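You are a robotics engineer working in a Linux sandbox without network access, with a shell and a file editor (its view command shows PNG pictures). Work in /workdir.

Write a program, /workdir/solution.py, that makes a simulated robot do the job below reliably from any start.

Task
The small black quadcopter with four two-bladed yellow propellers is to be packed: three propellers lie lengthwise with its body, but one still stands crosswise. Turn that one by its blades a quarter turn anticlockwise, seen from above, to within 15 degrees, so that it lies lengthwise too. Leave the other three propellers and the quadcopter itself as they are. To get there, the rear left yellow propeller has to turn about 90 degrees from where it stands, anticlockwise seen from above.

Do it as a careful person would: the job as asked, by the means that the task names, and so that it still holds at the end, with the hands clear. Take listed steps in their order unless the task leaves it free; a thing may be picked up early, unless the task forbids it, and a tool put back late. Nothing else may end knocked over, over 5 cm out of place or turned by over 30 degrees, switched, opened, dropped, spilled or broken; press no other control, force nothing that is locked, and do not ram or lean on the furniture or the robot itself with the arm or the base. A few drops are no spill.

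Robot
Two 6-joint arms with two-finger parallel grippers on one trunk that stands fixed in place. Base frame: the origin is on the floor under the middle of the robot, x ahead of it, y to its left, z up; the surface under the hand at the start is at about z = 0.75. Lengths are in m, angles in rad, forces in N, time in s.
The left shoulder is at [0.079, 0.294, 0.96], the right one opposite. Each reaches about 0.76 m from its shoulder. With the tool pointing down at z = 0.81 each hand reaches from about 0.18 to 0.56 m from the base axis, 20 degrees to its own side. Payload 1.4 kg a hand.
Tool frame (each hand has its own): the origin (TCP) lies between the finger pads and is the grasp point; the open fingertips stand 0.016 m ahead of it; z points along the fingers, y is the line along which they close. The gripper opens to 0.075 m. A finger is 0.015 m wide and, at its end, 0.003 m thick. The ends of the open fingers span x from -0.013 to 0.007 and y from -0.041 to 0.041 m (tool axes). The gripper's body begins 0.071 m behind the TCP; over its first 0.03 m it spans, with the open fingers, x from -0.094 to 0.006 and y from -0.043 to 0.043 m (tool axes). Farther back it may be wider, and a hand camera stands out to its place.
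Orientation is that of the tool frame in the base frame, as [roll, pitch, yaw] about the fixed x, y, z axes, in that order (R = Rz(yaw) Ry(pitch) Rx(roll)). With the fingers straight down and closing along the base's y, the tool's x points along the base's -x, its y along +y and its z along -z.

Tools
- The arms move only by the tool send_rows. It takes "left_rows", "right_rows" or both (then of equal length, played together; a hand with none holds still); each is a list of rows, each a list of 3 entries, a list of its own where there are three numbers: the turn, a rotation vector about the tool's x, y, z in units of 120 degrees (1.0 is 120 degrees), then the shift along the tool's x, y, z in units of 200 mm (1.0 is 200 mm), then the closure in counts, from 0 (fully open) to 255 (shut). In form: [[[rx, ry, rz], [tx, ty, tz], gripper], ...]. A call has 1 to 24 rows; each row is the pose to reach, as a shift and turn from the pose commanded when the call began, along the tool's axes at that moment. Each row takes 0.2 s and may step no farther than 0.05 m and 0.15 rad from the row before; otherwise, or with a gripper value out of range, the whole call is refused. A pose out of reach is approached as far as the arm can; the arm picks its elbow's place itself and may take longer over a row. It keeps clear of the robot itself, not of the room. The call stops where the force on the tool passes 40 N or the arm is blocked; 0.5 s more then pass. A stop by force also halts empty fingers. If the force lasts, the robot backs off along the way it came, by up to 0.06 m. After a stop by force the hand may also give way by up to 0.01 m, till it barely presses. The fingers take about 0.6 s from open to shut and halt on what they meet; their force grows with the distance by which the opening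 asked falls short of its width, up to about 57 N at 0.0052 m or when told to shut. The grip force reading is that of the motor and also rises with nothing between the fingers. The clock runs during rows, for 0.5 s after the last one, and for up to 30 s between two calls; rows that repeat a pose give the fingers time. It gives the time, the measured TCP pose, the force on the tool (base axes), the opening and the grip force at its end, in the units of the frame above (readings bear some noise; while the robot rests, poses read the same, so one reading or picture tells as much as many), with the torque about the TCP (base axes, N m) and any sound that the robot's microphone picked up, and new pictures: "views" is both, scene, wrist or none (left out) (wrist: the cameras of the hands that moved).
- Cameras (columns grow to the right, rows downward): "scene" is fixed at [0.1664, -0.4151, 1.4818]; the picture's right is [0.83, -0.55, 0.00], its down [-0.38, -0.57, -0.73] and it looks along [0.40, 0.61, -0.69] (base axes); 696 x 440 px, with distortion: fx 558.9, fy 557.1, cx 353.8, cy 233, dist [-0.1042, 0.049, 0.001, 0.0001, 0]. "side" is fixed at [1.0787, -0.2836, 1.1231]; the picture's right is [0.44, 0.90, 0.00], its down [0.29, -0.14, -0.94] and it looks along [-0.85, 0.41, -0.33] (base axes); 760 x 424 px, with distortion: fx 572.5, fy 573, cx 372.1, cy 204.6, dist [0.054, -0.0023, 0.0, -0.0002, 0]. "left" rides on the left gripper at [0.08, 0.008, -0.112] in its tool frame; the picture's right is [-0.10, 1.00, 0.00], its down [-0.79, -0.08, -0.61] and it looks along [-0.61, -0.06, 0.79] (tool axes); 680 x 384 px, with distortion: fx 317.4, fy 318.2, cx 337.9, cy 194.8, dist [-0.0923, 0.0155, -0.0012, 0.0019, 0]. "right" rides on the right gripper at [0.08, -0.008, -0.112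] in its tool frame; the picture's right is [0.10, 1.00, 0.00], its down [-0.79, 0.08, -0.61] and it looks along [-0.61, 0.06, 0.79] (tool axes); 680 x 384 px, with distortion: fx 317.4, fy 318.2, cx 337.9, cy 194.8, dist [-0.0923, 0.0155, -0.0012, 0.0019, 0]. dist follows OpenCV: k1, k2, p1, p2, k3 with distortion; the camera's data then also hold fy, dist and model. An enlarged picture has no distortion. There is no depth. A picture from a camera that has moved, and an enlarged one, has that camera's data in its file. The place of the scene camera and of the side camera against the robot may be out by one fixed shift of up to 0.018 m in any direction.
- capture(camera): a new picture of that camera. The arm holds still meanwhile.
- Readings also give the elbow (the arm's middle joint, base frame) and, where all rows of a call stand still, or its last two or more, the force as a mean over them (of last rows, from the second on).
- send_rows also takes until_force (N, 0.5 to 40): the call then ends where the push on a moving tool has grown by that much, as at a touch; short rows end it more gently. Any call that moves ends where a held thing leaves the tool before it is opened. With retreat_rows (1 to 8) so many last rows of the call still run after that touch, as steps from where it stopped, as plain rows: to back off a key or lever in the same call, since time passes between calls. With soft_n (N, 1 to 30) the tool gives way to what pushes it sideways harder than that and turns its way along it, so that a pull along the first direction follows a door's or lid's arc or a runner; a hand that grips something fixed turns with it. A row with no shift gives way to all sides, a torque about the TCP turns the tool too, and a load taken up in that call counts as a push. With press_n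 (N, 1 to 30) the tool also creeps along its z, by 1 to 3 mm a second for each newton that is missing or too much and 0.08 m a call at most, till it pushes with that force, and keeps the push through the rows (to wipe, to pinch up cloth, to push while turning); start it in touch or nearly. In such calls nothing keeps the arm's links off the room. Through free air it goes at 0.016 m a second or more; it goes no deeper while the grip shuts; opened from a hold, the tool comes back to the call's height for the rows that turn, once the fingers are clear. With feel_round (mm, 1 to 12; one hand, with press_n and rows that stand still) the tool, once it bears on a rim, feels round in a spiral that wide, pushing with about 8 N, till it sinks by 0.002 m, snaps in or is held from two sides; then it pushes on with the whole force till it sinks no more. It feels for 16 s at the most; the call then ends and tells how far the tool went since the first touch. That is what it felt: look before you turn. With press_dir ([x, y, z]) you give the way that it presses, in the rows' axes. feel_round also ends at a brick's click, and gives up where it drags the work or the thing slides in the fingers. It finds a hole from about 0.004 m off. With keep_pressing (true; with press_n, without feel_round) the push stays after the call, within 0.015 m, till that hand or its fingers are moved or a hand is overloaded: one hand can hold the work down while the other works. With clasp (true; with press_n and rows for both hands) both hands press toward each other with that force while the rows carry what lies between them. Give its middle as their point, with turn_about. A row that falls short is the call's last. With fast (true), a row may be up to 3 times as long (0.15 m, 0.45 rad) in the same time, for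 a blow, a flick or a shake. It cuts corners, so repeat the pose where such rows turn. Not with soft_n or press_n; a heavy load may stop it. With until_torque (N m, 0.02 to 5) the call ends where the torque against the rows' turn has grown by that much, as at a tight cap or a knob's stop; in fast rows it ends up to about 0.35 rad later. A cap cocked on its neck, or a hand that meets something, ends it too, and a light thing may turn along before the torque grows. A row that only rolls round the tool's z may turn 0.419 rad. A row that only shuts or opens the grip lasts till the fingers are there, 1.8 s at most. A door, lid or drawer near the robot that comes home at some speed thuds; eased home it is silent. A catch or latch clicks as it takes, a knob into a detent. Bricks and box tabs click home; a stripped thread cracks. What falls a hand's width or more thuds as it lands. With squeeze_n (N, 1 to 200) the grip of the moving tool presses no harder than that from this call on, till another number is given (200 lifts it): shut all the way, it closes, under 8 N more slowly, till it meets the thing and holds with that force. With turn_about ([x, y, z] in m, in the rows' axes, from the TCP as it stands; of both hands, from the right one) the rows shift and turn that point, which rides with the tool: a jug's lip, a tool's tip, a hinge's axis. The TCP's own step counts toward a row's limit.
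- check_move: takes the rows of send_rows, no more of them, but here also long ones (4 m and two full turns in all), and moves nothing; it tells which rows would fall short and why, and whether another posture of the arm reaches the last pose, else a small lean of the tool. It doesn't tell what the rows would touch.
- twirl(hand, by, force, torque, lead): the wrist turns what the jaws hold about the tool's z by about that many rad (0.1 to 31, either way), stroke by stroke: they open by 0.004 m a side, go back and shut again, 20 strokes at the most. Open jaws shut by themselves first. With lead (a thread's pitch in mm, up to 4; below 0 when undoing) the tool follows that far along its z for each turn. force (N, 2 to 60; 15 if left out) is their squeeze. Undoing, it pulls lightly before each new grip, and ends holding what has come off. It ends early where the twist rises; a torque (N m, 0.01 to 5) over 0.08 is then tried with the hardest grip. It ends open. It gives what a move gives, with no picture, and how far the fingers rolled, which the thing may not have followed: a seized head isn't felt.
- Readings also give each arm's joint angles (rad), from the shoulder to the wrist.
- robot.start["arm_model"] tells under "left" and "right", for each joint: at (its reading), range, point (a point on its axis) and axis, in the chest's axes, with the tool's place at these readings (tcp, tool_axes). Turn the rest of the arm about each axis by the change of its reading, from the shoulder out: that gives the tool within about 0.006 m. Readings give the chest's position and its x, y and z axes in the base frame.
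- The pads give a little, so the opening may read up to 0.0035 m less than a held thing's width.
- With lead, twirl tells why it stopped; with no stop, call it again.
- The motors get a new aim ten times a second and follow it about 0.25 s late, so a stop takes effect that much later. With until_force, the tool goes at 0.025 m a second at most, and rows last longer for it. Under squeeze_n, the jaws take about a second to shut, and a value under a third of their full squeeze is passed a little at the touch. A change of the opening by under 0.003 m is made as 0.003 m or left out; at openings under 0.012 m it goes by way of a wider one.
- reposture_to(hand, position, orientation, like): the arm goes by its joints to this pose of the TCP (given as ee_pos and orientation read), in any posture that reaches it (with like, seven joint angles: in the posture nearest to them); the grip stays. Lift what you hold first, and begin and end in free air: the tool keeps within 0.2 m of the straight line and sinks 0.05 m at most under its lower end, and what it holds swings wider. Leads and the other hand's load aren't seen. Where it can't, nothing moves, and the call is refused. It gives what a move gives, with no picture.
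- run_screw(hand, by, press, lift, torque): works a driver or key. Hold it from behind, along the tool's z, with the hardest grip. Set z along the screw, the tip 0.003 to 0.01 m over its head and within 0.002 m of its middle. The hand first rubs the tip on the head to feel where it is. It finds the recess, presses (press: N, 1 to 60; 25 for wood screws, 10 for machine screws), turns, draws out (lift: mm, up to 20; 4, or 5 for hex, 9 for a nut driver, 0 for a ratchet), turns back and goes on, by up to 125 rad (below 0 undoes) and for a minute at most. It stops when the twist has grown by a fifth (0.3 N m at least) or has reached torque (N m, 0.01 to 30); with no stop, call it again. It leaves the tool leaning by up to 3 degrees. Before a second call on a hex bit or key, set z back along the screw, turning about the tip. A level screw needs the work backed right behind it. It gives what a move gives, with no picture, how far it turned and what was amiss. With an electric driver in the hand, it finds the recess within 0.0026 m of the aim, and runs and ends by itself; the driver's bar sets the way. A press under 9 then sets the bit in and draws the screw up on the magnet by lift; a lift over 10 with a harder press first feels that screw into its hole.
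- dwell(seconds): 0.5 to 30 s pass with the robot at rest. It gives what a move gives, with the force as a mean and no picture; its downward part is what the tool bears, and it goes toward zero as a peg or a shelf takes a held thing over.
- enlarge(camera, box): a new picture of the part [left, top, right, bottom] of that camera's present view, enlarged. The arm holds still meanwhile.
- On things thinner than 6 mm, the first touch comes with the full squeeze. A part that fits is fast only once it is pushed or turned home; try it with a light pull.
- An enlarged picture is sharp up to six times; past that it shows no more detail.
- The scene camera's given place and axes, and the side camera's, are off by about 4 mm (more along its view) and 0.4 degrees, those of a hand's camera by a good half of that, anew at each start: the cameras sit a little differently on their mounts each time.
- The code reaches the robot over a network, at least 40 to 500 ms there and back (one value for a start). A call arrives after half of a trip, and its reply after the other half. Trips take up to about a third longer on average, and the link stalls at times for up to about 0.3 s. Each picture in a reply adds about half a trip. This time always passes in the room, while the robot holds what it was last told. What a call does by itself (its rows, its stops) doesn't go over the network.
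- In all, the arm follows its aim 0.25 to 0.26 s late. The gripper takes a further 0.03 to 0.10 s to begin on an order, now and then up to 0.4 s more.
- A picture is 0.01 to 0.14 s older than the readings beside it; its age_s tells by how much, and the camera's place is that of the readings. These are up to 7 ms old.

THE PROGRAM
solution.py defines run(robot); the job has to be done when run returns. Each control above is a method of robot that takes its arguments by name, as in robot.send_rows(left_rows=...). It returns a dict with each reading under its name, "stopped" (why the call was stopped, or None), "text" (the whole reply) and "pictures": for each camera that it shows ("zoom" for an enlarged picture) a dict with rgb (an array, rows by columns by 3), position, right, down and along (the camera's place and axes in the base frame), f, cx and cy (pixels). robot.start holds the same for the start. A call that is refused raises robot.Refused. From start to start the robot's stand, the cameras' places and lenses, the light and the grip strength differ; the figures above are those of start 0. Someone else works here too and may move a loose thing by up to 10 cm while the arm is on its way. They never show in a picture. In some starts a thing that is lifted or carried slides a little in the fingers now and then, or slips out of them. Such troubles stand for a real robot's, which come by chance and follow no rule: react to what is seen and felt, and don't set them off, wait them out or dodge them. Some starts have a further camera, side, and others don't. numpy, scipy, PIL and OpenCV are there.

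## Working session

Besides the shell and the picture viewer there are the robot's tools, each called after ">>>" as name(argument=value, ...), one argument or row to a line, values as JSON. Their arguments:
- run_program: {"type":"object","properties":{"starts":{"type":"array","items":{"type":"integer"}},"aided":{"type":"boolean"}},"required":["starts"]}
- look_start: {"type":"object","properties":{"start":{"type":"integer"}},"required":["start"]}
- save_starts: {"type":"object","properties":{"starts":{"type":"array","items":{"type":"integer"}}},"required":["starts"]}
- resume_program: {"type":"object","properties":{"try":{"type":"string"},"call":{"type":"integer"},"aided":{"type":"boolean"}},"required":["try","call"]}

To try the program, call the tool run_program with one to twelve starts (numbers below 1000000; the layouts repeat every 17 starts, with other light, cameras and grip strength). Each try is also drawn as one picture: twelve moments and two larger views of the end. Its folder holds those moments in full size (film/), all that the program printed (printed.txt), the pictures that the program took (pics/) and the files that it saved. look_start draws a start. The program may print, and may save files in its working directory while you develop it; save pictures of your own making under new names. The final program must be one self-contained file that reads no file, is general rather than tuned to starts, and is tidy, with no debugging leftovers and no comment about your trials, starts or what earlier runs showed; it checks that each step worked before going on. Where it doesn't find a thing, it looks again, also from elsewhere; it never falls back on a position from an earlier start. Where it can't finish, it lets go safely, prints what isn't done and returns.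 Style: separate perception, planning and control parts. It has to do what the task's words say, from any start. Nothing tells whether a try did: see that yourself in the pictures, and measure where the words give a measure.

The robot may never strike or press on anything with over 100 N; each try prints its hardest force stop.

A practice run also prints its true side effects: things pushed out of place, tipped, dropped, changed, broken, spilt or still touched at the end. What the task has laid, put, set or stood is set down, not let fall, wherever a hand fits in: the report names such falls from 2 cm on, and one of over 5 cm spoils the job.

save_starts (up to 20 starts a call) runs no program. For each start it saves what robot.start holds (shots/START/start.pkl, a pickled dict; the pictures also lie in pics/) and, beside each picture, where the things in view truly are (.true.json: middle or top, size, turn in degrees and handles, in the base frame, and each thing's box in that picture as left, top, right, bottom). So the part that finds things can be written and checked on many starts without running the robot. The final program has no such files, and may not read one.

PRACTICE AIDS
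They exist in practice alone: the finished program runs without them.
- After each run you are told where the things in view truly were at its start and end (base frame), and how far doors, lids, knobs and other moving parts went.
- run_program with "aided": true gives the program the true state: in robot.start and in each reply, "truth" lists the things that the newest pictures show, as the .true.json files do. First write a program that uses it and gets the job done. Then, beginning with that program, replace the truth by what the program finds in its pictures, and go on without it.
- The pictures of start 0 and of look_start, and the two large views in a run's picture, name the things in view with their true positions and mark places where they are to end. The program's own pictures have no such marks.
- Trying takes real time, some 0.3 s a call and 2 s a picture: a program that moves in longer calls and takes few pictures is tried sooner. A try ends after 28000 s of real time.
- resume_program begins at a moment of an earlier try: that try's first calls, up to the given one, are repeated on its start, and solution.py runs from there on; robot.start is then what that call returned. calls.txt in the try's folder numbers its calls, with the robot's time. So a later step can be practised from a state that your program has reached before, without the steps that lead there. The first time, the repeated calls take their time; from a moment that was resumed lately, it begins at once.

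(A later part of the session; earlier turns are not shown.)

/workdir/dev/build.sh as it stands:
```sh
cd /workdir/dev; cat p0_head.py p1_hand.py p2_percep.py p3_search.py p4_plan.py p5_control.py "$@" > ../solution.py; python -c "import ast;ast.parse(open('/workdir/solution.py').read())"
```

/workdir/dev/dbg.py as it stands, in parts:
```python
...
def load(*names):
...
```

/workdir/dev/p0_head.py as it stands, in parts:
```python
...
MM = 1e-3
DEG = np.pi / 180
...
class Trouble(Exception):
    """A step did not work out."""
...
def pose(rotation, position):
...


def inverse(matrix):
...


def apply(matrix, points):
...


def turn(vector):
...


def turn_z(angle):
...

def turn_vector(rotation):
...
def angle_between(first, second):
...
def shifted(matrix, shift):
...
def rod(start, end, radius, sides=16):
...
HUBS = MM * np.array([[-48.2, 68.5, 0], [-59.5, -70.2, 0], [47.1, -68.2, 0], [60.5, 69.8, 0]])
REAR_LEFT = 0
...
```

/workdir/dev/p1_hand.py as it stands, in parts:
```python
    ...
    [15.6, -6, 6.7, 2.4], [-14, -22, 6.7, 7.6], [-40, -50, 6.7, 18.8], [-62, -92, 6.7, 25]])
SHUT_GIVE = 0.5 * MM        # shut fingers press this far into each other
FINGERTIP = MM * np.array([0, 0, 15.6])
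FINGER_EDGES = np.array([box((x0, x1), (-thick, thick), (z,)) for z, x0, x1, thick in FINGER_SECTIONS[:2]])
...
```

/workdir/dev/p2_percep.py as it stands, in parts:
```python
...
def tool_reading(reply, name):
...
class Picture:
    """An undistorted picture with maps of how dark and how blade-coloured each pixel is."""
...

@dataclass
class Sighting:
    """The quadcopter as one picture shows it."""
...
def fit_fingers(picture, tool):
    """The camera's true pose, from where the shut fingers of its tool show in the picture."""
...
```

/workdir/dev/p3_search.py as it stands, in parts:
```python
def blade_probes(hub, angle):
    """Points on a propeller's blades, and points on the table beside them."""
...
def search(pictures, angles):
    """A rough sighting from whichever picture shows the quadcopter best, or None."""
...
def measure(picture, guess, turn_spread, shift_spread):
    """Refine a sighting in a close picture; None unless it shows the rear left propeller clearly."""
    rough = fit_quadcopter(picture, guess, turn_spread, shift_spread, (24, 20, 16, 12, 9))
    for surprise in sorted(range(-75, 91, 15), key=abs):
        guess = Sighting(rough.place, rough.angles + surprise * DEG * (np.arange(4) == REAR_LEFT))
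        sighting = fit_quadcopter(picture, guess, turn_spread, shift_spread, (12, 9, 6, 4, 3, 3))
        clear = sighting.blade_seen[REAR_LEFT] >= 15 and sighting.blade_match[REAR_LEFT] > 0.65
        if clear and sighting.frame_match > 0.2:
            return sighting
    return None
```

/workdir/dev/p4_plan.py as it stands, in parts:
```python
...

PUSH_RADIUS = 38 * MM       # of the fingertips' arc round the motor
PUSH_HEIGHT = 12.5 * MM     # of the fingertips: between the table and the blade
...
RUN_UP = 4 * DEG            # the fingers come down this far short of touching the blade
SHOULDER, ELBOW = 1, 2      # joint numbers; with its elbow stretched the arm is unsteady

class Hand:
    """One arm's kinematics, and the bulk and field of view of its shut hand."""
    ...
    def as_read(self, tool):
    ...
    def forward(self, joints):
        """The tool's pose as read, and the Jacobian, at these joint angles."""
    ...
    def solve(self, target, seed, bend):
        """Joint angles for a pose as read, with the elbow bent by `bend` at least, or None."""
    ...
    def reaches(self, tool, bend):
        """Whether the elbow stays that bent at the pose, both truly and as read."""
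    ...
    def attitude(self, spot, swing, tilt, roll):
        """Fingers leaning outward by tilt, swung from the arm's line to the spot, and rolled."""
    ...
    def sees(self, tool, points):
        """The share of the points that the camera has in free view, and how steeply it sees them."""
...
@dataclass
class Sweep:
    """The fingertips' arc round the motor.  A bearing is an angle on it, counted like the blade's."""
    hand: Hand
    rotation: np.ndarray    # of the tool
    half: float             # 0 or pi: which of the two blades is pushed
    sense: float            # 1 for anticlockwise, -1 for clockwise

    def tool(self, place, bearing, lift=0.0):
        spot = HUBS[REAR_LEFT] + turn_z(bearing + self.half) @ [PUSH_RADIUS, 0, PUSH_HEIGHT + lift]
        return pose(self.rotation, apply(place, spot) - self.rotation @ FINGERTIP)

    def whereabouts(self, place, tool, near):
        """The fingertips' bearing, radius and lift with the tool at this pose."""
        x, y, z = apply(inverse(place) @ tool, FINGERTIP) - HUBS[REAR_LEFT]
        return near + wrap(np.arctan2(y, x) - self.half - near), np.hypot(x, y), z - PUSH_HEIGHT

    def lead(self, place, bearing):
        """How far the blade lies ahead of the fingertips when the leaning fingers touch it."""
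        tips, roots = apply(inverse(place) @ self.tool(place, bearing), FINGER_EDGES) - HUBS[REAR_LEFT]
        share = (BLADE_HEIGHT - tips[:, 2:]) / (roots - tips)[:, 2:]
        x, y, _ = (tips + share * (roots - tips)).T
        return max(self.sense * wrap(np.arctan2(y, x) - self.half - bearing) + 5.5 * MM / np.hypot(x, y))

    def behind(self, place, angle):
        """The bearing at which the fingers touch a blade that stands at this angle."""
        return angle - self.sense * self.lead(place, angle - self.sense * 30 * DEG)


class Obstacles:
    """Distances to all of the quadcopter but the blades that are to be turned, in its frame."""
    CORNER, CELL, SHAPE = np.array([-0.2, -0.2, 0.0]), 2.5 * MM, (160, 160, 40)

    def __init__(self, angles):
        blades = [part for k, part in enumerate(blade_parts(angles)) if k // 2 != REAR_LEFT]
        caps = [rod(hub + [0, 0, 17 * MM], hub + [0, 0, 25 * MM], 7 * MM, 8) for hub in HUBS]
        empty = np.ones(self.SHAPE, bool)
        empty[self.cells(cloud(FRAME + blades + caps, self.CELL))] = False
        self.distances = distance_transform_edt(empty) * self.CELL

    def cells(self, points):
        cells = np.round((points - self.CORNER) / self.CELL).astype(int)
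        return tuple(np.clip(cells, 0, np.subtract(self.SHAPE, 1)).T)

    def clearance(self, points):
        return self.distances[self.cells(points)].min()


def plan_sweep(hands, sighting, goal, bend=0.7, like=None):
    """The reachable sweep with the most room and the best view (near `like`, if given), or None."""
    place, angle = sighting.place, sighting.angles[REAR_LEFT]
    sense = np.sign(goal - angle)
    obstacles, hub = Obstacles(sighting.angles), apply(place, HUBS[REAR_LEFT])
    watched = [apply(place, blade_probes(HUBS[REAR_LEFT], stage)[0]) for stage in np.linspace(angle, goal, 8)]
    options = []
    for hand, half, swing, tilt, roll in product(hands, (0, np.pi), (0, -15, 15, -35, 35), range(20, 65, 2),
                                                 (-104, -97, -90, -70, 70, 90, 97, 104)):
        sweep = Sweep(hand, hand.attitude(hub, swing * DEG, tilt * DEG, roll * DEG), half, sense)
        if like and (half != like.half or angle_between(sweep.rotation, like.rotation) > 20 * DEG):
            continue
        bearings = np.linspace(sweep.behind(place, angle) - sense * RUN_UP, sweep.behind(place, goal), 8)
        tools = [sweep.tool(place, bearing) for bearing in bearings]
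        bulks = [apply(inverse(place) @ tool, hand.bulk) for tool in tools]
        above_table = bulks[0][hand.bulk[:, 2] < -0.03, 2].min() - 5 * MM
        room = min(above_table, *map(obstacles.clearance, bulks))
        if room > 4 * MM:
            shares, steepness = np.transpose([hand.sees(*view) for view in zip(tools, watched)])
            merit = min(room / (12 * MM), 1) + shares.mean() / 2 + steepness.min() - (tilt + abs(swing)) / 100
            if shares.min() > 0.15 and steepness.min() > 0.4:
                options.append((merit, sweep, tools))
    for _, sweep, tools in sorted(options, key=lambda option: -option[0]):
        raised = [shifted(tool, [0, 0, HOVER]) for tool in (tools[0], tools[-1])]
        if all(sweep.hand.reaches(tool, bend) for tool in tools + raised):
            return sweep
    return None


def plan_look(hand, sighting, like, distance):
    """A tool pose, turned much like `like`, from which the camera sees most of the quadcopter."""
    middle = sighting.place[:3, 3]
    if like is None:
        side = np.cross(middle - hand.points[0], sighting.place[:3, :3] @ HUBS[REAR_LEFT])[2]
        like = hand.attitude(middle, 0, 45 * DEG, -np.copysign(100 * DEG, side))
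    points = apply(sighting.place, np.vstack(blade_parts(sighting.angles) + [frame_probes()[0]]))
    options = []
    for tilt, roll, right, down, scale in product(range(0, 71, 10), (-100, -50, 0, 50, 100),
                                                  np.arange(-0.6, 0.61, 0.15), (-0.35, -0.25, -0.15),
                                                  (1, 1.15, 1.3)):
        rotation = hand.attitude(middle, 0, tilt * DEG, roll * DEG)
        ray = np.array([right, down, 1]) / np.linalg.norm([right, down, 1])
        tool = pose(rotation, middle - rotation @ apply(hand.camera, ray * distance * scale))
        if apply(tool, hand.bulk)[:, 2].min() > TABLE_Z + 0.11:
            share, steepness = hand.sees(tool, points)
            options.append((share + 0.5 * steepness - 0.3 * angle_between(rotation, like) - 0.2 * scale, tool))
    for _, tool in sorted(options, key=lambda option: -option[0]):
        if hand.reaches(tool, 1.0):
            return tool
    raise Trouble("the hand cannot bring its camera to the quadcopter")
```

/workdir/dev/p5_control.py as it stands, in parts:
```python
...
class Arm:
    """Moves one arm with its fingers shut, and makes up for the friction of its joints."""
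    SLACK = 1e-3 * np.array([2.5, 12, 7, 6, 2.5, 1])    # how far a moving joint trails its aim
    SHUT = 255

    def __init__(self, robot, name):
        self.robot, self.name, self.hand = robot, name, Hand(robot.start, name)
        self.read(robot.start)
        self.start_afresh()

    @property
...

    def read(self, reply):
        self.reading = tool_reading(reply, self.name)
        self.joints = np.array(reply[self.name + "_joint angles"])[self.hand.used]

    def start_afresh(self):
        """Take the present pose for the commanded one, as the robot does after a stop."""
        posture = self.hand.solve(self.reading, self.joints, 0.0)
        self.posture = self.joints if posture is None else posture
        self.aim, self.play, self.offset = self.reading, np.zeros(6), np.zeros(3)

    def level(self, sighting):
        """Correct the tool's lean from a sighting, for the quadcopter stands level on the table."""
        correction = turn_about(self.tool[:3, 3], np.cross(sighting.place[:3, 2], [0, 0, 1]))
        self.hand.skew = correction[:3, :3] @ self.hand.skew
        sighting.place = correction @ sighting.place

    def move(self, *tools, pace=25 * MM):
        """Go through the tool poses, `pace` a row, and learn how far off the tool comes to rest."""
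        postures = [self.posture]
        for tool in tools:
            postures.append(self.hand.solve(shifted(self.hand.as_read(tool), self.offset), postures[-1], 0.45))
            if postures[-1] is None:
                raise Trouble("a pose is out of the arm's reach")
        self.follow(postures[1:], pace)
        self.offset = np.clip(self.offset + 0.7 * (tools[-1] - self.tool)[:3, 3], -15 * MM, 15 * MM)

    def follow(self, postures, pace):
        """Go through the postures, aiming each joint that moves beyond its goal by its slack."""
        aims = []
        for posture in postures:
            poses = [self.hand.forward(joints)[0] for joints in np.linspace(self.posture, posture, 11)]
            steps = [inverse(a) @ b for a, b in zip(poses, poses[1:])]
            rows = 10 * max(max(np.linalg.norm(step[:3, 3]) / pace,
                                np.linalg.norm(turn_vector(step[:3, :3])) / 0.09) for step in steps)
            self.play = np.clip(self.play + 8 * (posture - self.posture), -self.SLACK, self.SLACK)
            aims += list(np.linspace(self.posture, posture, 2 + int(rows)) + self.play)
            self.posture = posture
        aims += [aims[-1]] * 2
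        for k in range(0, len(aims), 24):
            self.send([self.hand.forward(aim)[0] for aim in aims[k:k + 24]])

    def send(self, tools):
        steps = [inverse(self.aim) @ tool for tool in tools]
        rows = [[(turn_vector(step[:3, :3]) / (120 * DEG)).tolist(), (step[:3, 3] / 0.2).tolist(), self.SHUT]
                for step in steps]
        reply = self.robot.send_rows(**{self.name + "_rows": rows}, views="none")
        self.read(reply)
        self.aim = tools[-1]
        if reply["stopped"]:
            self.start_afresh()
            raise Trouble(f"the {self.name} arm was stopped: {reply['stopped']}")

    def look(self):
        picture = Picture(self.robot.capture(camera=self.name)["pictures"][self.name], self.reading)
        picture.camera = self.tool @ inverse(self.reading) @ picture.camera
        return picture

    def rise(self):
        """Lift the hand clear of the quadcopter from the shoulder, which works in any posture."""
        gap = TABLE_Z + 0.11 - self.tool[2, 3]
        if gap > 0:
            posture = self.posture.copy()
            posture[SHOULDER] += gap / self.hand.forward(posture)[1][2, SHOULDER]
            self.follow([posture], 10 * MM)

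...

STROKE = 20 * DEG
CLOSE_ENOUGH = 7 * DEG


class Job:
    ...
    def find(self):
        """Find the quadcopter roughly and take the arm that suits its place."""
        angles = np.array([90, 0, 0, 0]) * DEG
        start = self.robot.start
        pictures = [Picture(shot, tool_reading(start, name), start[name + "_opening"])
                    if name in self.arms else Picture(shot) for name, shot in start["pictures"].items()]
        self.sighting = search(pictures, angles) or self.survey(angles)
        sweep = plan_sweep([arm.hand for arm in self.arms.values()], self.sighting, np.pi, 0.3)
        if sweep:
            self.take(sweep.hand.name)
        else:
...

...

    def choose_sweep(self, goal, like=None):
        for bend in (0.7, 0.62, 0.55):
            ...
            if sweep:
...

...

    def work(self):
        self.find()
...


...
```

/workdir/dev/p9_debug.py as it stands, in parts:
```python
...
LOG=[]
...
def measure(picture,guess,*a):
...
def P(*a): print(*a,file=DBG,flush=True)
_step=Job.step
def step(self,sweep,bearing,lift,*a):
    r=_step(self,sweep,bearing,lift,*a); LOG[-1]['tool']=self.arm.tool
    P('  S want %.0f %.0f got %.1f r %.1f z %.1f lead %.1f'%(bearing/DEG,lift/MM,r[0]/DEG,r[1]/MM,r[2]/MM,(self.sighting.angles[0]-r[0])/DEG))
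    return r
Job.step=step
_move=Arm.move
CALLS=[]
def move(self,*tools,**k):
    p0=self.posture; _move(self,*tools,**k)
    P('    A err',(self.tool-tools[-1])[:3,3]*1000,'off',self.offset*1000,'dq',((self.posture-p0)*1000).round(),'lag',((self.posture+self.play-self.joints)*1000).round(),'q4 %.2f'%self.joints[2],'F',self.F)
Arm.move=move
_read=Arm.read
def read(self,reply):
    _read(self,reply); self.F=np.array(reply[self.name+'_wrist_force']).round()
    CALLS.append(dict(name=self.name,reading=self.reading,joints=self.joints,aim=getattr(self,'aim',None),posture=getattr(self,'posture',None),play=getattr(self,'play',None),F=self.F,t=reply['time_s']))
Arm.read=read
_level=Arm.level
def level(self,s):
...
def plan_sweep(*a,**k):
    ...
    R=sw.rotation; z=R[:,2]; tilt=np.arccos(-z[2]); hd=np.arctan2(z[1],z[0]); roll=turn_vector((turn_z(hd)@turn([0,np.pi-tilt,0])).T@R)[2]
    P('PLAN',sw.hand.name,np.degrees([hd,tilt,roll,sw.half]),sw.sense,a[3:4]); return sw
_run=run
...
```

```bash
cd /workdir; python - <<'EOF'
s=open('/workdir/dev/p1_hand.py').read()
s=s.replace("SHUT_GIVE = 0.5","SHUT_GIVE = 0.6"); open('/workdir/dev/p1_hand.py','w').write(s)
s=open('/workdir/dev/p3_search.py').read()
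s=s.replace("blade_seen[REAR_LEFT] >= 15","blade_seen[REAR_LEFT] >= 12"); open('/workdir/dev/p3_search.py','w').write(s)
s=open('/workdir/dev/p4_plan.py').read()
a=s.index('PUSH_RADIUS ='); b=s.index('SHOULDER, ELBOW')
s=s[:a]+'''PUSHED_SPOT = MM * np.array([32, -5.5, 19.5])   # on the blade's edge, from the foot of its motor
LANDINGS = MM * np.array([[14.5, 9], [16, 6], [17.5, 3], [19, 0]])  # height and gap, by falling need of reach
HOVER = 50 * MM             # a lift at which the hand is clear of the quadcopter
UP = np.array([0.0, 0.0, 1.0])
'''+s[b:]
a=s.index('@dataclass\nclass Sweep'); b=s.index('class Obstacles')
s=s[:a]+'''class Sweep:
    """How the shut fingers take a blade round: one of their edges keeps to one spot on it."""

    def __init__(self, hand, rotation, half, landing, sighting, goal):
        self.hand, self.rotation = hand, rotation
        self.half = half                    # 0 or pi: which of the two blades is pushed
        self.height, self.gap = landing     # of the fingertips over the table, and behind the blade
        angle = sighting.angles[REAR_LEFT]
        self.sense = np.sign(goal - angle)  # 1 for anticlockwise
        tips, roots = FINGER_EDGES @ rotation.T
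        self.level = (rotation @ FINGERTIP)[2] - self.height + PUSHED_SPOT[2]
        shares = np.maximum((self.level - tips[:, 2:]) / (roots - tips)[:, 2:], 0)
        self.section = tips + shares * (roots - tips)       # the fingers' edges at the blade's height
        self.toucher = self.section[np.argmax(self.section @ self.spot(sighting.place, (angle + goal) / 2)[2])]
        ahead = self.spot(sighting.place, angle)[2]
        self.slope = min(np.arctan2((roots - tips)[:, 2], (roots - tips) @ ahead))

    def spot(self, place, angle):
        """The pushed spot with the blade at this angle, the way along the blade and the way ahead."""
        blade = place @ pose(turn_z(angle + self.half), HUBS[REAR_LEFT])
        return apply(blade, PUSHED_SPOT * [1, self.sense, 1]), blade[:3, 0], self.sense * blade[:3, 1]

    def tool(self, place, angle, gap=0.0, lift=0.0):
        """The tool's pose with the fingers `gap` behind a blade at this angle."""
        spot, _, ahead = self.spot(place, angle)
        gap += ((self.section - self.toucher) @ ahead).max()
        return pose(self.rotation, spot - [*self.toucher[:2], self.level] - gap * ahead + lift * UP)

    def miss(self, place, angle, tool):
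        """How far the tool is from touching that spot: along the blade, ahead and upward."""
        _, along, ahead = self.spot(place, angle)
        return np.array([along, ahead, UP]) @ (self.tool(place, angle) - tool)[:3, 3]

    def stroke(self, place, angle, tool, by):
        """The pose after going on with the blade by that angle, eased toward the spot on the way."""
        spot, along, _ = self.spot(place, angle)
        outward, _, upward = np.clip(self.miss(place, angle, tool), -2 * MM, [2 * MM, 0, 6 * MM])
        travel = self.spot(place, angle + self.sense * by)[0] - spot
        return pose(self.rotation, tool[:3, 3] + travel + outward * along + upward * UP)


'''+s[b:]
a=s.index('def plan_sweep'); b=s.index('def plan_look')
s=s[:a]+'''def plan_sweep(hands, sighting, goal, bend, landing):
    """The reachable sweep with the most room, the best view and the steepest fingers, or None."""
    place, angles = sighting.place, np.linspace(sighting.angles[REAR_LEFT], goal, 8)
    obstacles, hub = Obstacles(sighting.angles), apply(place, HUBS[REAR_LEFT])
    watched = [apply(place, blade_probes(HUBS[REAR_LEFT], angle)[0]) for angle in angles]
    options = []
    for hand, half, swing, tilt, roll in product(hands, (0, np.pi), (0, -15, 15, -35, 35), range(20, 61, 2),
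                                                 (-104, -97, -90, -80, -70, 70, 80, 90, 97, 104)):
        sweep = Sweep(hand, hand.attitude(hub, swing * DEG, tilt * DEG, roll * DEG), half, landing,
                      sighting, goal)
        tools = [sweep.tool(place, angles[0], sweep.gap)] + [sweep.tool(place, angle) for angle in angles[1:]]
        bulks = [apply(inverse(place) @ tool, hand.bulk) for tool in tools]
        above_table = bulks[0][hand.bulk[:, 2] < -0.03, 2].min() - 5 * MM
        room = min(above_table, *map(obstacles.clearance, bulks))
        if room > 6 * MM:
            shares, steepness = np.transpose([hand.sees(*view) for view in zip(tools, watched)])
            merit = (min(room / (12 * MM), 1) + shares.mean() / 2 + steepness.min() / 2
                     + min(sweep.slope, 60 * DEG) - abs(swing) / 200)
            if shares.min() > 0.15 and steepness.min() > 0.4:
                options.append((merit, sweep, tools))
    for _, sweep, tools in sorted(options, key=lambda option: -option[0]):
        raised = [shifted(tool, HOVER * UP) for tool in (tools[0], tools[-1])]
        if all(sweep.hand.reaches(tool, bend) for tool in tools + raised):
            return sweep
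    return None


'''+s[b:]
s=s.replace('''            share, steepness = hand.sees(tool, points)
            options.append((share + 0.5 * steepness - 0.3 * angle_between(rotation, like) - 0.2 * scale, tool))''','''            merit = hand.sees(tool, points)[0] + sum(hand.sees(tool, surroundings))
            options.append((merit - 0.3 * angle_between(rotation, like) - 0.2 * scale, tool))''')
s=s.replace('''    options = []
    for tilt, roll, right''','''    surroundings = apply(sighting.place, rod(HUBS[REAR_LEFT], HUBS[REAR_LEFT] + 20 * MM * UP, 55 * MM))
    options = []
    for tilt, roll, right''')
open('/workdir/dev/p4_plan.py','w').write(s)
EOF
cat > /tmp/t.py <<'EOF'
exec(open('/workdir/dev/dbg.py').read())
m=load('p0_head.py','p1_hand.py','p2_percep.py','p3_search.py','p4_plan.py')
st=pickle.load(open('shots/0/start.pkl','rb')); H=[m.Hand(st,h) for h in('left','right')]
def desc(h,R):
    z=R[:,2]; tilt=np.arccos(-z[2]); hd=np.arctan2(z[1],z[0]); R0=m.turn_z(hd)@m.turn([0,np.pi-tilt,0]); roll=m.turn_vector(R0.T@R)[2]; return 'hd %.0f tilt %.0f roll %.0f'%tuple(np.degrees([hd,tilt,roll]))
cases=(('nom',[0,0,0],[0,0,0]),('B',[1.2,-5,0],[8,2,-4]),('6',[-4.4,0,0],[11,-7,-12]),('B+',[-2,-6,0],[18,-7,-10]))
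for xy,cs in (((.6788,-.0405),cases),((.6435,-.076),cases[:2]),((.6078,-.0405),cases[:1])):
  for nm,rot,off in cs:
    H[0].skew=m.turn(np.radians(rot)); D=m.pose(m.turn_z(-np.pi/4),np.array([*xy,.75])+np.array(off)/1000); s=m.Sighting(D,np.radians([93,0,0,0]))
    for land in m.LANDINGS[[0,2,3]]:
      t=time.time(); sw=m.plan_sweep(H[:1],s,np.radians(181),.65,land); t1=time.time()
      if sw is None: print(xy,nm,land*1000,'NONE %.1f s'%(t1-t)); continue
      O=m.Obstacles(s.angles); B=[m.apply(m.inverse(D)@sw.tool(D,b,g),sw.hand.bulk) for b,g in zip(np.radians(np.linspace(93,181,5)),[sw.gap,0,0,0,0])]
      print(xy,nm,land*1000,desc(sw.hand,sw.rotation),'half %.0f slope %.0f'%(sw.half,np.degrees(sw.slope)),'clear',np.array([O.clearance(b) for b in B]).round(3)*1000,'table %.0f'%(1000*B[0][sw.hand.bulk[:,2]<-.03,2].min()),'%.1f s'%(t1-t))
    L=m.plan_look(H[0],s,None,.22); print('    look',desc(H[0],L[:3,:3]),'cam in drone',m.apply(m.inverse(D)@L,H[0].camera[:3,3])*1000)
C=pickle.load(open('runs/009_start0/calls.pkl','rb'))
print([round(1000*np.linalg.norm(H[0].forward(c['joints'])[0][:3,3]-c['reading'][:3,3]),1) for c in C if c['name']=='left'])
EOF
python /tmp/t.py
```

```text
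(0.6788, -0.0405) nom [14.5  9. ] hd -7 tilt 54 roll -90 half 0 slope 23 clear [ 8. 15. 20. 16. 11.] table 29 3.7 s
(0.6788, -0.0405) nom [17.5  3. ] hd -22 tilt 52 roll -90 half 0 slope 25 clear [17. 20. 17. 15. 13.] table 35 3.9 s
(0.6788, -0.0405) nom [19.  0.] hd -22 tilt 50 roll -80 half 0 slope 31 clear [17. 21. 18. 16. 15.] table 38 3.7 s
    look hd -29 tilt 60 roll -100 cam in drone [ -96.3 -151.1  222.9]
(0.6788, -0.0405) B [14.5  9. ] NONE 3.5 s
(0.6788, -0.0405) B [17.5  3. ] hd -7 tilt 56 roll -90 half 0 slope 21 clear [ 9. 19. 19. 17. 14.] table 28 4.1 s
(0.6788, -0.0405) B [19.  0.] hd -7 tilt 52 roll -90 half 0 slope 25 clear [13. 20. 20. 18. 18.] table 36 4.6 s
    look hd -28 tilt 60 roll -100 cam in drone [ -95.2 -151.8  222.9]
(0.6788, -0.0405) 6 [14.5  9. ] NONE 3.9 s
(0.6788, -0.0405) 6 [17.5  3. ] hd -7 tilt 56 roll -90 half 0 slope 21 clear [ 9. 19. 19. 17. 14.] table 28 4.5 s
(0.6788, -0.0405) 6 [19.  0.] hd -7 tilt 52 roll -80 half 0 slope 29 clear [17. 20. 18. 15. 15.] table 36 4.2 s
    look hd -29 tilt 60 roll -100 cam in drone [ -96.5 -151.   222.9]
(0.6788, -0.0405) B+ [14.5  9. ] NONE 3.8 s
(0.6788, -0.0405) B+ [17.5  3. ] NONE 4.2 s
(0.6788, -0.0405) B+ [19.  0.] NONE 4.4 s
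    look hd -29 tilt 60 roll -100 cam in drone [ -95.8 -151.4  222.9]
(0.6435, -0.076) nom [14.5  9. ] hd -11 tilt 44 roll -90 half 0 slope 31 clear [16. 20. 18. 14. 13.] table 38 3.6 s
(0.6435, -0.076) nom [17.5  3. ] hd -26 tilt 46 roll -80 half 0 slope 35 clear [20. 21. 17. 15. 12.] table 40 3.4 s
(0.6435, -0.076) nom [19.  0.] hd -26 tilt 44 roll -80 half 0 slope 37 clear [22. 19. 16. 16. 15.] table 43 3.0 s
    look hd -33 tilt 50 roll -100 cam in drone [ -82.6 -116.4  247.8]
(0.6435, -0.076) B [14.5  9. ] hd -11 tilt 52 roll -90 half 0 slope 25 clear [11. 18. 18. 14. 11.] table 32 3.6 s
(0.6435, -0.076) B [17.5  3. ] hd -26 tilt 50 roll -90 half 0 slope 27 clear [18. 20. 18. 15. 13.] table 36 3.7 s
(0.6435, -0.076) B [19.  0.] hd -26 tilt 48 roll -90 half 0 slope 29 clear [20. 19. 18. 18. 18.] table 39 3.6 s
    look hd -32 tilt 60 roll -100 cam in drone [-105.3 -145.   222.9]
(0.6078, -0.0405) nom [14.5  9. ] hd -10 tilt 34 roll -70 half 0 slope 48 clear [21. 20. 16. 13. 13.] table 46 2.8 s
(0.6078, -0.0405) nom [17.5  3. ] hd -25 tilt 34 roll -70 half 0 slope 47 clear [22. 18. 15. 13. 15.] table 49 2.8 s
(0.6078, -0.0405) nom [19.  0.] hd -25 tilt 32 roll -80 half 0 slope 48 clear [23. 19. 18. 18. 18.] table 51 3.1 s
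    look hd -32 tilt 50 roll -100 cam in drone [ -64.5 -136.5  242.9]
[np.float64(0.5), np.float64(0.6), np.float64(0.9), np.float64(0.9), np.float64(0.6), np.float64(1.4), np.float64(1.1), np.float64(0.5), np.float64(0.5), np.float64(1.0), np.float64(0.3), np.float64(0.1), np.float64(0.4), np.float64(0.6), np.float64(0.3), np.float64(0.5), np.float64(0.7), np.float64(0.4), np.float64(0.9), np.float64(1.0), np.float64(0.9), np.float64(0.4), np.float64(0.7), np.float64(0.7), np.float64(0.7), np.float64(1.0), np.float64(0.3), np.float64(0.9), np.float64(0.6), np.float64(0.5)]
```

```bash
cd /workdir; python - <<'EOF'
s=open('/workdir/dev/p4_plan.py').read()
s=s.replace('''LANDINGS = MM * np.array([[14.5, 9], [16, 6], [17.5, 3], [19, 0]])  # height and gap, by falling need of reach
''','')
s=s.replace("(0, -15, 15, -35, 35), range(20, 61, 2)","(0, -15, 12, 24, -35, 40), range(20, 63, 2)")
open('/workdir/dev/p4_plan.py','w').write(s)
s=open('/workdir/dev/p5_control.py').read()
s=s.replace("np.array([2.5, 12, 7, 6, 2.5, 1])","np.array([4, 14, 8, 6, 5, 6])")
a=s.index('    def read(self, reply):'); b=s.index('    def level(')
s=s[:a]+'''    def read(self, reply):
        self.reading = tool_reading(reply, self.name)
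        joints = np.array(reply[self.name + "_joint angles"])[self.hand.used]
        refined = self.hand.solve(self.reading, joints, 0.0)
        self.joints = joints if refined is None else refined

    def start_afresh(self):
        """Take the present pose for the commanded one, as the robot does after a stop."""
        self.aim, self.offset = self.joints, np.zeros(3)

'''+s[b:]
a=s.index('    def move('); b=s.index('    def rise(')
s=s[:a]+'''    def move(self, *tools, pace=25 * MM):
        """Go through the tool poses, `pace` a row, and learn how far off the tool comes to rest."""
        postures = [self.joints]
        for tool in tools:
            postures.append(self.hand.solve(shifted(self.hand.as_read(tool), self.offset), postures[-1], 0.42))
            if postures[-1] is None:
                raise Trouble("a pose is out of the arm's reach")
        self.follow(postures[1:], pace)
        self.offset = np.clip(self.offset + 0.4 * (tools[-1] - self.tool)[:3, 3], -3 * MM, 3 * MM)

    def follow(self, postures, pace):
        """Go through the postures, aiming each joint that moves beyond its goal by its slack."""
        aims, joints, play = [self.aim], self.joints, self.aim - self.joints
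        for posture in postures:
            way = posture - joints
            play = np.where(np.abs(way) > 2e-3, np.sign(way) * self.SLACK, play - way)
            for aim in (joints + play, posture + play):
                poses = [self.hand.forward(between)[0] for between in np.linspace(aims[-1], aim, 11)]
                steps = [inverse(a) @ b for a, b in zip(poses, poses[1:])]
                rows = 10 * max(max(np.linalg.norm(step[:3, 3]) / pace,
                                    np.linalg.norm(turn_vector(step[:3, :3])) / 0.09) for step in steps)
                aims += list(np.linspace(aims[-1], aim, 2 + int(rows))[1:])
            joints = posture
        aims = aims[1:] + aims[-1:] * 2
        for k in range(0, len(aims), 24):
            self.send(aims[k:k + 24])

    def send(self, aims):
        steps = [inverse(self.hand.forward(self.aim)[0]) @ self.hand.forward(aim)[0] for aim in aims]
        rows = [[(turn_vector(step[:3, :3]) / (120 * DEG)).tolist(), (step[:3, 3] / 0.2).tolist(), self.SHUT]
                for step in steps]
        reply = self.robot.send_rows(**{self.name + "_rows": rows}, views="none")
        self.read(reply)
        self.aim = aims[-1]
        if reply["stopped"]:
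            self.start_afresh()
            raise Trouble(f"the {self.name} arm was stopped: {reply['stopped']}")

    def look(self):
        reply = self.robot.capture(camera=self.name)
        picture = Picture(reply["pictures"][self.name], self.reading)
        picture.camera = self.tool @ inverse(self.reading) @ fit_fingers(picture, self.reading)
        return picture

'''+s[b:]
s=s.replace("self.posture","self.joints")
s=s.replace("self.sighting, np.pi, 0.3)","self.sighting, np.pi, 0.3, LANDINGS[0][1])")
s=s.replace('''STROKE = 20 * DEG
''','''STROKE = 20 * DEG
LANDINGS = [(bend, MM * np.array(landing)) for bend, landing in (   # less and less in need of reach
    (0.7, (14.5, 9)), (0.65, (16, 6)), (0.6, (17.5, 3)), (0.52, (19, 0)))]
''')
a=s.index('    def choose_sweep('); b=s.index('    def work(')
s=s[:a]+'''    def choose_sweep(self, goal):
        for bend, landing in LANDINGS:
            sweep = plan_sweep([self.arm.hand], self.sighting, goal, bend, landing)
            if sweep:
                return sweep
        raise Trouble("the fingers cannot get behind the blade")

    def step(self, tool, pace, spreads=(0.4 * DEG, 3 * MM), turning=0.0):
        """Move the hand near the propeller and see where both have got to."""
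        self.arm.move(tool, pace=pace)
        guess = Sighting(self.sighting.place, self.sighting.angles + turning * (np.arange(4) == REAR_LEFT))
        sighting = measure(self.arm.look(), guess, *spreads)
        if sighting is None:
            raise Trouble("the propeller is not where it was expected")
        self.sighting = sighting
        return sighting.place, sighting.angles[REAR_LEFT]

    def push(self, goal):
        """Come down behind the blade, push it round stroke by stroke, and back off."""
        sweep = self.sweep = self.choose_sweep(goal)
        place, angle = self.sighting.place, self.sighting.angles[REAR_LEFT]
        place, angle = self.step(sweep.tool(place, angle, sweep.gap, HOVER), 15 * MM, (0.7 * DEG, 6 * MM))
        for lift, pace in ((25, 8), (10, 5), (0, 4)):
            place, angle = self.step(sweep.tool(place, angle, sweep.gap, lift * MM), pace * MM)
        for _ in range(12):
            by = min(sweep.sense * (goal - angle), STROKE)
            if by < 3 * DEG:
                break
            if sweep.miss(place, angle, self.arm.tool)[1] < -10 * MM:
                raise Trouble("the blade does not follow the fingers")
            place, angle = self.step(sweep.stroke(place, angle, self.arm.tool, by), 3 * MM,
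                                     turning=0.7 * sweep.sense * by)
        behind = shifted(self.arm.tool, 3 * MM * UP - 8 * MM * sweep.spot(place, angle)[2])
        self.arm.move(*(pose(sweep.rotation, behind[:3, 3] + lift * UP) for lift in (0, HOVER)), pace=5 * MM)

'''+s[b:]
open('/workdir/dev/p5_control.py','w').write(s)
s=open('/workdir/dev/p9_debug.py').read()
a=s.index('_step=Job.step'); b=s.index('_level=Arm.level')
s=s[:a]+'''_step=Job.step
def step(self,*a,**k):
    r=_step(self,*a,**k); LOG[-1]['tool']=self.arm.tool
    P('  S ang %.1f miss(out,ahead,up)'%(r[1]/DEG),self.sweep.miss(*r,self.arm.tool)*1000)
    return r
Job.step=step
_move=Arm.move
CALLS=[]
def move(self,*tools,**k):
    p0=self.joints; _move(self,*tools,**k)
    P('    A err',(self.tool-tools[-1])[:3,3]*1000,'off',self.offset*1000,'dq',((self.joints-p0)*1000).round(),'lag',((self.aim-self.joints)*1000).round(),'q4 %.2f'%self.joints[2],'F',self.F)
Arm.move=move
_read=Arm.read
def read(self,reply):
    _read(self,reply); self.F=np.array(reply[self.name+'_wrist_force']).round()
    CALLS.append(dict(name=self.name,reading=self.reading,joints=self.joints,F=self.F,t=reply['time_s']))
Arm.read=read
'''+s[b:]
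s=s.replace("sw.sense,a[3:4])","sw.sense,a[3],a[4]*1000,'slope %.0f'%(sw.slope/DEG))")
open('/workdir/dev/p9_debug.py','w').write(s)
EOF
sh dev/build.sh p9_debug.py
cat > dev/sum.py <<'EOF'
"""one line a step from debug.txt"""
import sys,re
for f in sys.argv[1:]:
    print('==',f); err=hub=''
    for l in open(f+'/debug.txt'):
        l=re.sub(r' +',' ',l.strip())
        if l.startswith('A err'): err=re.search(r'err \[.*?\]',l).group(0)+' '+re.search(r'q4 \S+',l).group(0)
        elif l.startswith('M hub'): hub=re.search(r'hub \[.*?\]',l).group(0)+' '+re.search(r'rot \[.*?\]',l).group(0)+' '+l[l.index('fm'):]; ang=re.search(r'ang \[.*?\]',l).group(0)
        elif l.startswith('S '): print(' ',l[2:].replace('(out,ahead,up)',''),err,hub)
        elif l.startswith('skew'): print(l,ang,hub[hub.index('rot'):])
        else: print(l)
EOF
```

```text
(no output)
```

>>> run_program(
  starts=[0,6],
)

```text
start 0: the program ran to its end; ended at 68 s after 29 calls; force stops 0; side effects: none; picture: runs/010_start0/film.png
truly, at the start (base frame, m): rear left yellow propeller middle [0.694, 0.043, 0.767], turned to 0.0 degrees (shut 0.0, open 360.0); sponge middle [0.29, -0.262, 0.766]; cleaning dish middle [0.184, -0.368, 0.763], turned 135.0 degrees; rear right yellow propeller middle [0.587, -0.048, 0.767], turned to 31.0 degrees (shut 0.0, open 360.0); front right bare motor middle [0.55, -0.386, 0.771], turned to -0.0 degrees (shut 0.0, open 360.0); front right yellow propeller middle [0.664, -0.122, 0.767], turned to 357.0 degrees (shut 0.0, open 360.0); small quadcopter middle [0.668, -0.03, 0.78], turned 135.0 degrees
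truly, at the end (base frame, m): rear left yellow propeller middle [0.693, 0.043, 0.767], turned to 87.5 degrees (shut 0.0, open 360.0); sponge middle [0.29, -0.262, 0.766]; cleaning dish middle [0.184, -0.368, 0.763], turned 135.0 degrees; front right bare motor middle [0.55, -0.386, 0.771], turned to -0.0 degrees (shut 0.0, open 360.0); front left bare motor middle [0.475, -0.534, 0.771], turned to 0.0 degrees (shut 0.0, open 360.0); bare quadcopter middle [0.585, -0.497, 0.78], turned 153.0 degrees; pliers middle [0.101, -0.496, 0.758], turned -145.0 degrees; rear right yellow propeller middle [0.587, -0.049, 0.767], turned to 31.0 degrees (shut 0.0, open 360.0); toothbrush middle [0.035, -0.431, 0.758], turned -130.0 degrees; front right yellow propeller middle [0.664, -0.122, 0.767], turned to 357.0 degrees (shut 0.0, open 360.0); second head strap link middle [0.717, -0.319, 0.762], turned to -0.0 degrees (shut -60.0, open 60.0); first head strap link middle [0.725, -0.348, 0.762], turned to -0.0 degrees (shut -60.0, open 60.0); third head strap link middle [0.729, -0.289, 0.762], turned to -0.0 degrees (shut -60.0, open 60.0)
truly, parts that move: rear left yellow propeller turns from 0 (shut) to 360 (open) degrees: 0 at the start, 0 to 87.5 on the way, 87.5 at the end; rear right yellow propeller turns from 0 (shut) to 360 (open) degrees: 31 at the start, 31 to 31 on the way, 31 at the end; front right bare motor turns from 0 (shut) to 360 (open) degrees: -0 at the start, -0 to -0 on the way, -0 at the end; front right yellow propeller turns from 0 (shut) to 360 (open) degrees: 357 at the start, 357 to 357 on the way, 357 at the end; front left bare motor turns from 0 (shut) to 360 (open) degrees: 0 at the start, 0 to 0 on the way, 0 at the end; rear right bare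 motor turns from 0 (shut) to 360 (open) degrees: -0 at the start, -0 to -0 on the way, -0 at the end; second head strap link turns from -60 (shut) to 60 (open) degrees: -0 at the start, -0 to -0 on the way, -0 at the end; first head strap link turns from -60 (shut) to 60 (open) degrees: -0 at the start, -0 to -0 on the way, -0 at the end
Done: the rear left propeller has turned by 88 degrees.

start 6: the program ran to its end; ended at 119 s after 52 calls; force stops 0; side effects: none; picture: runs/010_start6/film.png
truly, at the start (base frame, m): rear left yellow propeller middle [0.694, 0.043, 0.767], turned to 0.0 degrees (shut 0.0, open 360.0); sponge middle [0.29, -0.262, 0.766]; cleaning dish middle [0.184, -0.368, 0.763], turned 135.0 degrees; rear right yellow propeller middle [0.587, -0.048, 0.767], turned to 31.0 degrees (shut 0.0, open 360.0); front right bare motor middle [0.55, -0.386, 0.771], turned to -0.0 degrees (shut 0.0, open 360.0); front right yellow propeller middle [0.664, -0.122, 0.767], turned to 357.0 degrees (shut 0.0, open 360.0); small quadcopter middle [0.668, -0.03, 0.78], turned 135.0 degrees
truly, at the end (base frame, m): rear left yellow propeller middle [0.695, 0.04, 0.767], turned to 85.3 degrees (shut 0.0, open 360.0); sponge middle [0.29, -0.262, 0.766]; front right bare motor middle [0.55, -0.386, 0.771], turned to -0.0 degrees (shut 0.0, open 360.0); cleaning dish middle [0.184, -0.368, 0.763], turned 135.0 degrees; front left bare motor middle [0.475, -0.534, 0.771], turned to 0.0 degrees (shut 0.0, open 360.0); bare quadcopter middle [0.585, -0.497, 0.78], turned 153.0 degrees; pliers middle [0.101, -0.496, 0.758], turned -145.0 degrees; rear right yellow propeller middle [0.587, -0.048, 0.767], turned to 31.0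 degrees (shut 0.0, open 360.0); front right yellow propeller middle [0.662, -0.124, 0.767], turned to 357.0 degrees (shut 0.0, open 360.0); rear right bare motor middle [0.684, -0.454, 0.771], turned to -0.0 degrees (shut 0.0, open 360.0); second head strap link middle [0.717, -0.319, 0.762], turned to -0.0 degrees (shut -60.0, open 60.0); first head strap link middle [0.725, -0.348, 0.762], turned to -0.0 degrees (shut -60.0, open 60.0); third head strap link middle [0.729, -0.289, 0.762], turned to -0.0 degrees (shut -60.0, open 60.0); rear left bare motor middle [0.608, -0.602, 0.771], turned to 0.0 degrees (shut 0.0, open 360.0); spiral cable wrap middle [0.747, -0.325, 0.756], turned 67.0 degrees; fourth head strap link middle [0.762, -0.286, 0.762], turned to -0.0 degrees (shut -60.0, open 60.0)
truly, parts that move: rear left yellow propeller turns from 0 (shut) to 360 (open) degrees: 0 at the start, -0.3 to 97.9 on the way, 85.3 at the end; rear right yellow propeller turns from 0 (shut) to 360 (open) degrees: 31 at the start, 31 to 31 on the way, 31 at the end; front right bare motor turns from 0 (shut) to 360 (open) degrees: -0 at the start, -0 to -0 on the way, -0 at the end; front right yellow propeller turns from 0 (shut) to 360 (open) degrees: 357 at the start, 357 to 357 on the way, 357 at the end; front left bare motor turns from 0 (shut) to 360 (open) degrees: 0 at the start, 0 to 0 on the way, 0 at the end; rear right bare motor turns from 0 (shut) to 360 (open) degrees: -0 at the start, -0 to -0 on the way, -0 at the end; second head strap link turns from -60 (shut) to 60 (open) degrees: -0 at the start, -0 to -0 on the way, -0 at the end; first head strap link turns from -60 (shut) to 60 (open) degrees: -0 at the start, -0 to -0 on the way, -0 at the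 end
Done: the rear left propeller has turned by 86 degrees.
```

```bash
cd /workdir; python dev/sum.py runs/010_start0 runs/010_start6 | cut -c1-190
```

```text
== runs/010_start0
PLAN left [-11.1 48. -90. 0. ] 1.0 0.3 [14.5 9. ] slope 28
M none
skew [3.5 4.6 0. ] hub [683. 32. 776.] ang [92. -2. -0. 1.] rot [-3.5 -4.5 0.3] fm 0.56/163 bm 0.94/17
PLAN left [-11.3 52. -90. 0. ] 1.0 0.7 [14.5 9. ] slope 25
  ang 93.4 miss [ 7.7 7.8 -54.7] err [0.6 1.5 1.9] q4 0.92 hub [690. 37. 774.] rot [0.2 0.1 0.1] fm 0.58/45 bm 0.80/72
  ang 93.4 miss [ -1.3 8.3 -25.2] err [0.4 0.6 0.1] q4 0.87 hub [690. 36. 773.] rot [0.2 0.2 0.1] fm 0.61/45 bm 0.80/74
  ang 93.4 miss [ -2.8 8.1 -14.5] err [1. 1.9 3.9] q4 0.86 hub [690. 36. 773.] rot [0.3 0.1 0.2] fm 0.59/47 bm 0.79/74
  ang 92.8 miss [-0.1 7.2 -1.8] err [-0.7 -1.6 0.5] q4 0.85 hub [690. 33. 771.] rot [0.4 0.3 0.2] fm 0.37/43 bm 0.67/56
  ang 101.9 miss [1.9 7.1 2.1] err [1.9 0.8 1.2] q4 0.97 hub [689. 36. 774.] rot [ 0.6 -0.4 -0.2] fm 0.23/21 bm 0.89/57
  ang 112.1 miss [4.6 5.3 1.6] err [-0.6 -1.1 -2.4] q4 1.07 hub [689. 37. 774.] rot [ 0.6 -0.6 0.3] fm 0.28/29 bm 0.88/38
  ang 123.7 miss [3.5 4.5 1.8] err [ 0.2 0.6 -1.8] q4 1.17 hub [689. 37. 773.] rot [ 0.7 -0.7 0.6] fm 0.37/52 bm 0.89/34
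  ang 144.3 miss [3.6 3.2 1.5] err [-1.8 -0.8 -1.3] q4 1.27 hub [688. 37. 774.] rot [ 0.9 -0.9 0.9] fm 0.38/63 bm 0.94/45
  ang 161.0 miss [0.9 2.2 1.2] err [-0.8 -1.2 -0.7] q4 1.36 hub [687. 34. 774.] rot [ 1. -1. 1.] fm 0.49/69 bm 0.94/48
  ang 179.6 miss [-0.2 0.3 0.1] err [ 0. 0.3 -0.6] q4 1.42 hub [688. 35. 774.] rot [ 1. -1.2 0.8] fm 0.68/81 bm 0.93/56
skew [ 3.1 4.5 -0. ] hub [682. 33. 778.] ang [180. -2. -0. 1.] rot [0.4 0.1 0.6] fm 0.50/143 bm 0.94/48
== runs/010_start6
PLAN left [-10.2 52. -90. 0. ] 1.0 0.3 [14.5 9. ] slope 25
M none
skew [-4.3 0.1 0. ] hub [706. 34. 739.] ang [92. -2. -0. 1.] rot [ 4.3 -0.2 1.7] fm 0.60/160 bm 1.00/17
PLAN none (0.7,)
PLAN none (0.65,)
PLAN left [-10.4 54. -90. 0. ] 1.0 0.6 [17.5 3. ] slope 23
  ang 93.3 miss [ 3.1 3.5 -52.7] err [1.3 0.6 1.8] q4 0.65 hub [709. 38. 738.] rot [0.3 0.1 1.1] fm 0.60/28 bm 0.88/63
  ang 93.4 miss [ -0.7 3. -29.3] err [ 1.3 -0.6 4.5] q4 0.62 hub [709. 37. 738.] rot [0.4 0.2 1. ] fm 0.57/28 bm 0.86/65
  ang 93.4 miss [ -0.6 1.9 -10.4] err [0.3 1. 0.5] q4 0.61 hub [710. 37. 738.] rot [0.5 0.2 1. ] fm 0.35/23 bm 0.88/65
  ang 93.3 miss [-0.6 0.5 -2.6] err [-0.1 1.7 1.9] q4 0.58 hub [711. 37. 738.] rot [0.2 0.2 0.6] fm 0.37/31 bm 0.92/54
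  ang 100.7 miss [ 0.4 0.7 -1.9] err [ 2.8 -1.8 2.1] q4 0.76 hub [709. 37. 739.] rot [0.2 0.1 0.7] fm 0.34/45 bm 0.89/42
  ang 110.1 miss [ 0.3 0.3 -1. ] err [ 1. -0.8 1.4] q4 0.88 hub [707. 37. 740.] rot [0.1 1. 1.1] fm 0.48/70 bm 0.88/36
  ang 123.2 miss [ 0.8 0.2 -0.9] err [-0.5 0.4 0.5] q4 1.00 hub [707. 38. 739.] rot [0.1 0.8 1.4] fm 0.39/59 bm 0.89/33
  ang 139.8 miss [-0. -1.8 -0.9] err [-0.2 0.4 0.7] q4 1.12 hub [707. 38. 739.] rot [0.2 0.6 1.6] fm 0.68/59 bm 0.93/43
  ang 153.9 miss [-3.8 -4. -1.4] err [-0.8 0.4 0.8] q4 1.21 hub [706. 35. 738.] rot [0. 0.3 1.4] fm 0.72/52 bm 0.92/45
  ang 166.3 miss [-5.2 -4.7 -1.5] err [1.7 3.7 1. ] q4 1.27 hub [707. 36. 738.] rot [-0.2 0.4 1.3] fm 0.74/48 bm 0.87/47
  ang 174.8 miss [-4.7 -5. -1.7] err [1.8 2. 1.6] q4 1.29 hub [706. 36. 738.] rot [-0.2 0.6 1.4] fm 0.86/66 bm 0.77/44
  ang 176.9 miss [-4.3 -5.7 -1.9] err [0.7 1.4 1. ] q4 1.30 hub [707. 35. 737.] rot [-0.3 0.8 1.4] fm 0.82/64 bm 0.71/36
  ang 183.9 miss [-2.7 -6.5 -2.8] err [-0.3 -1.8 2.4] q4 1.29 hub [708. 35. 737.] rot [-0.5 0.8 1.3] fm 0.69/66 bm 0.71/29
skew [-4.5 0.1 -0. ] hub [706. 32. 740.] ang [191. -2. -1. 1.] rot [ 0.1 -0. 0.3] fm 0.60/176 bm 0.94/48
PLAN left [-22.5 42. -97. 0. ] -1.0 0.7 [14.5 9. ] slope 60
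  ang 190.9 miss [ 2.1 13. -53.8] err [-2.4 -0.8 4.1] q4 1.04 hub [703. 36. 740.] rot [ 1. 1.1 -0.5] fm 0.56/100 bm 0.98/51
  ang 193.3 miss [ -1.7 7.8 -24.6] err [-1.2 -0.6 -1.3] q4 1.08 hub [702. 36. 739.] rot [ 0.9 1.3 -0.6] fm 0.50/92 bm 0.90/27
  ang 192.4 miss [ -1.2 5.8 -10.4] err [1.5 3.5 0.4] q4 1.06 hub [703. 35. 739.] rot [ 0.5 1.2 -0.5] fm 0.45/82 bm 0.94/29
  ang 192.6 miss [-2.6 8.4 2.6] err [-3.4 -1.2 -3.2] q4 1.07 hub [701. 32. 738.] rot [ 0.4 0.9 -0.6] fm 0.41/72 bm 0.91/30
  ang 189.8 miss [-1.2 8.2 0.8] err [-0.6 0.4 -1. ] q4 1.05 hub [704. 35. 738.] rot [ 0.3 1. -0.8] fm 0.46/84 bm 0.91/31
  ang 186.1 miss [ 1.8 6.1 -4. ] err [ 2.5 -1. 3.1] q4 1.04 hub [705. 36. 737.] rot [ 0.2 1. -0.9] fm 0.48/91 bm 0.89/31
  ang 181.0 miss [ 0.2 5.8 -3.6] err [0.8 0.5 0.8] q4 1.03 hub [706. 36. 736.] rot [ 0.4 0.9 -1. ] fm 0.52/100 bm 0.87/33
skew [-4.5 0.1 0. ] hub [707. 32. 740.] ang [178. -2. -1. 1.] rot [ 0. -0. 0.3] fm 0.57/164 bm 0.96/48
```

```bash
cd /workdir; python dev/show.py runs/010_start6 0 1 10 12 14 15
```

```text
(no output)
```

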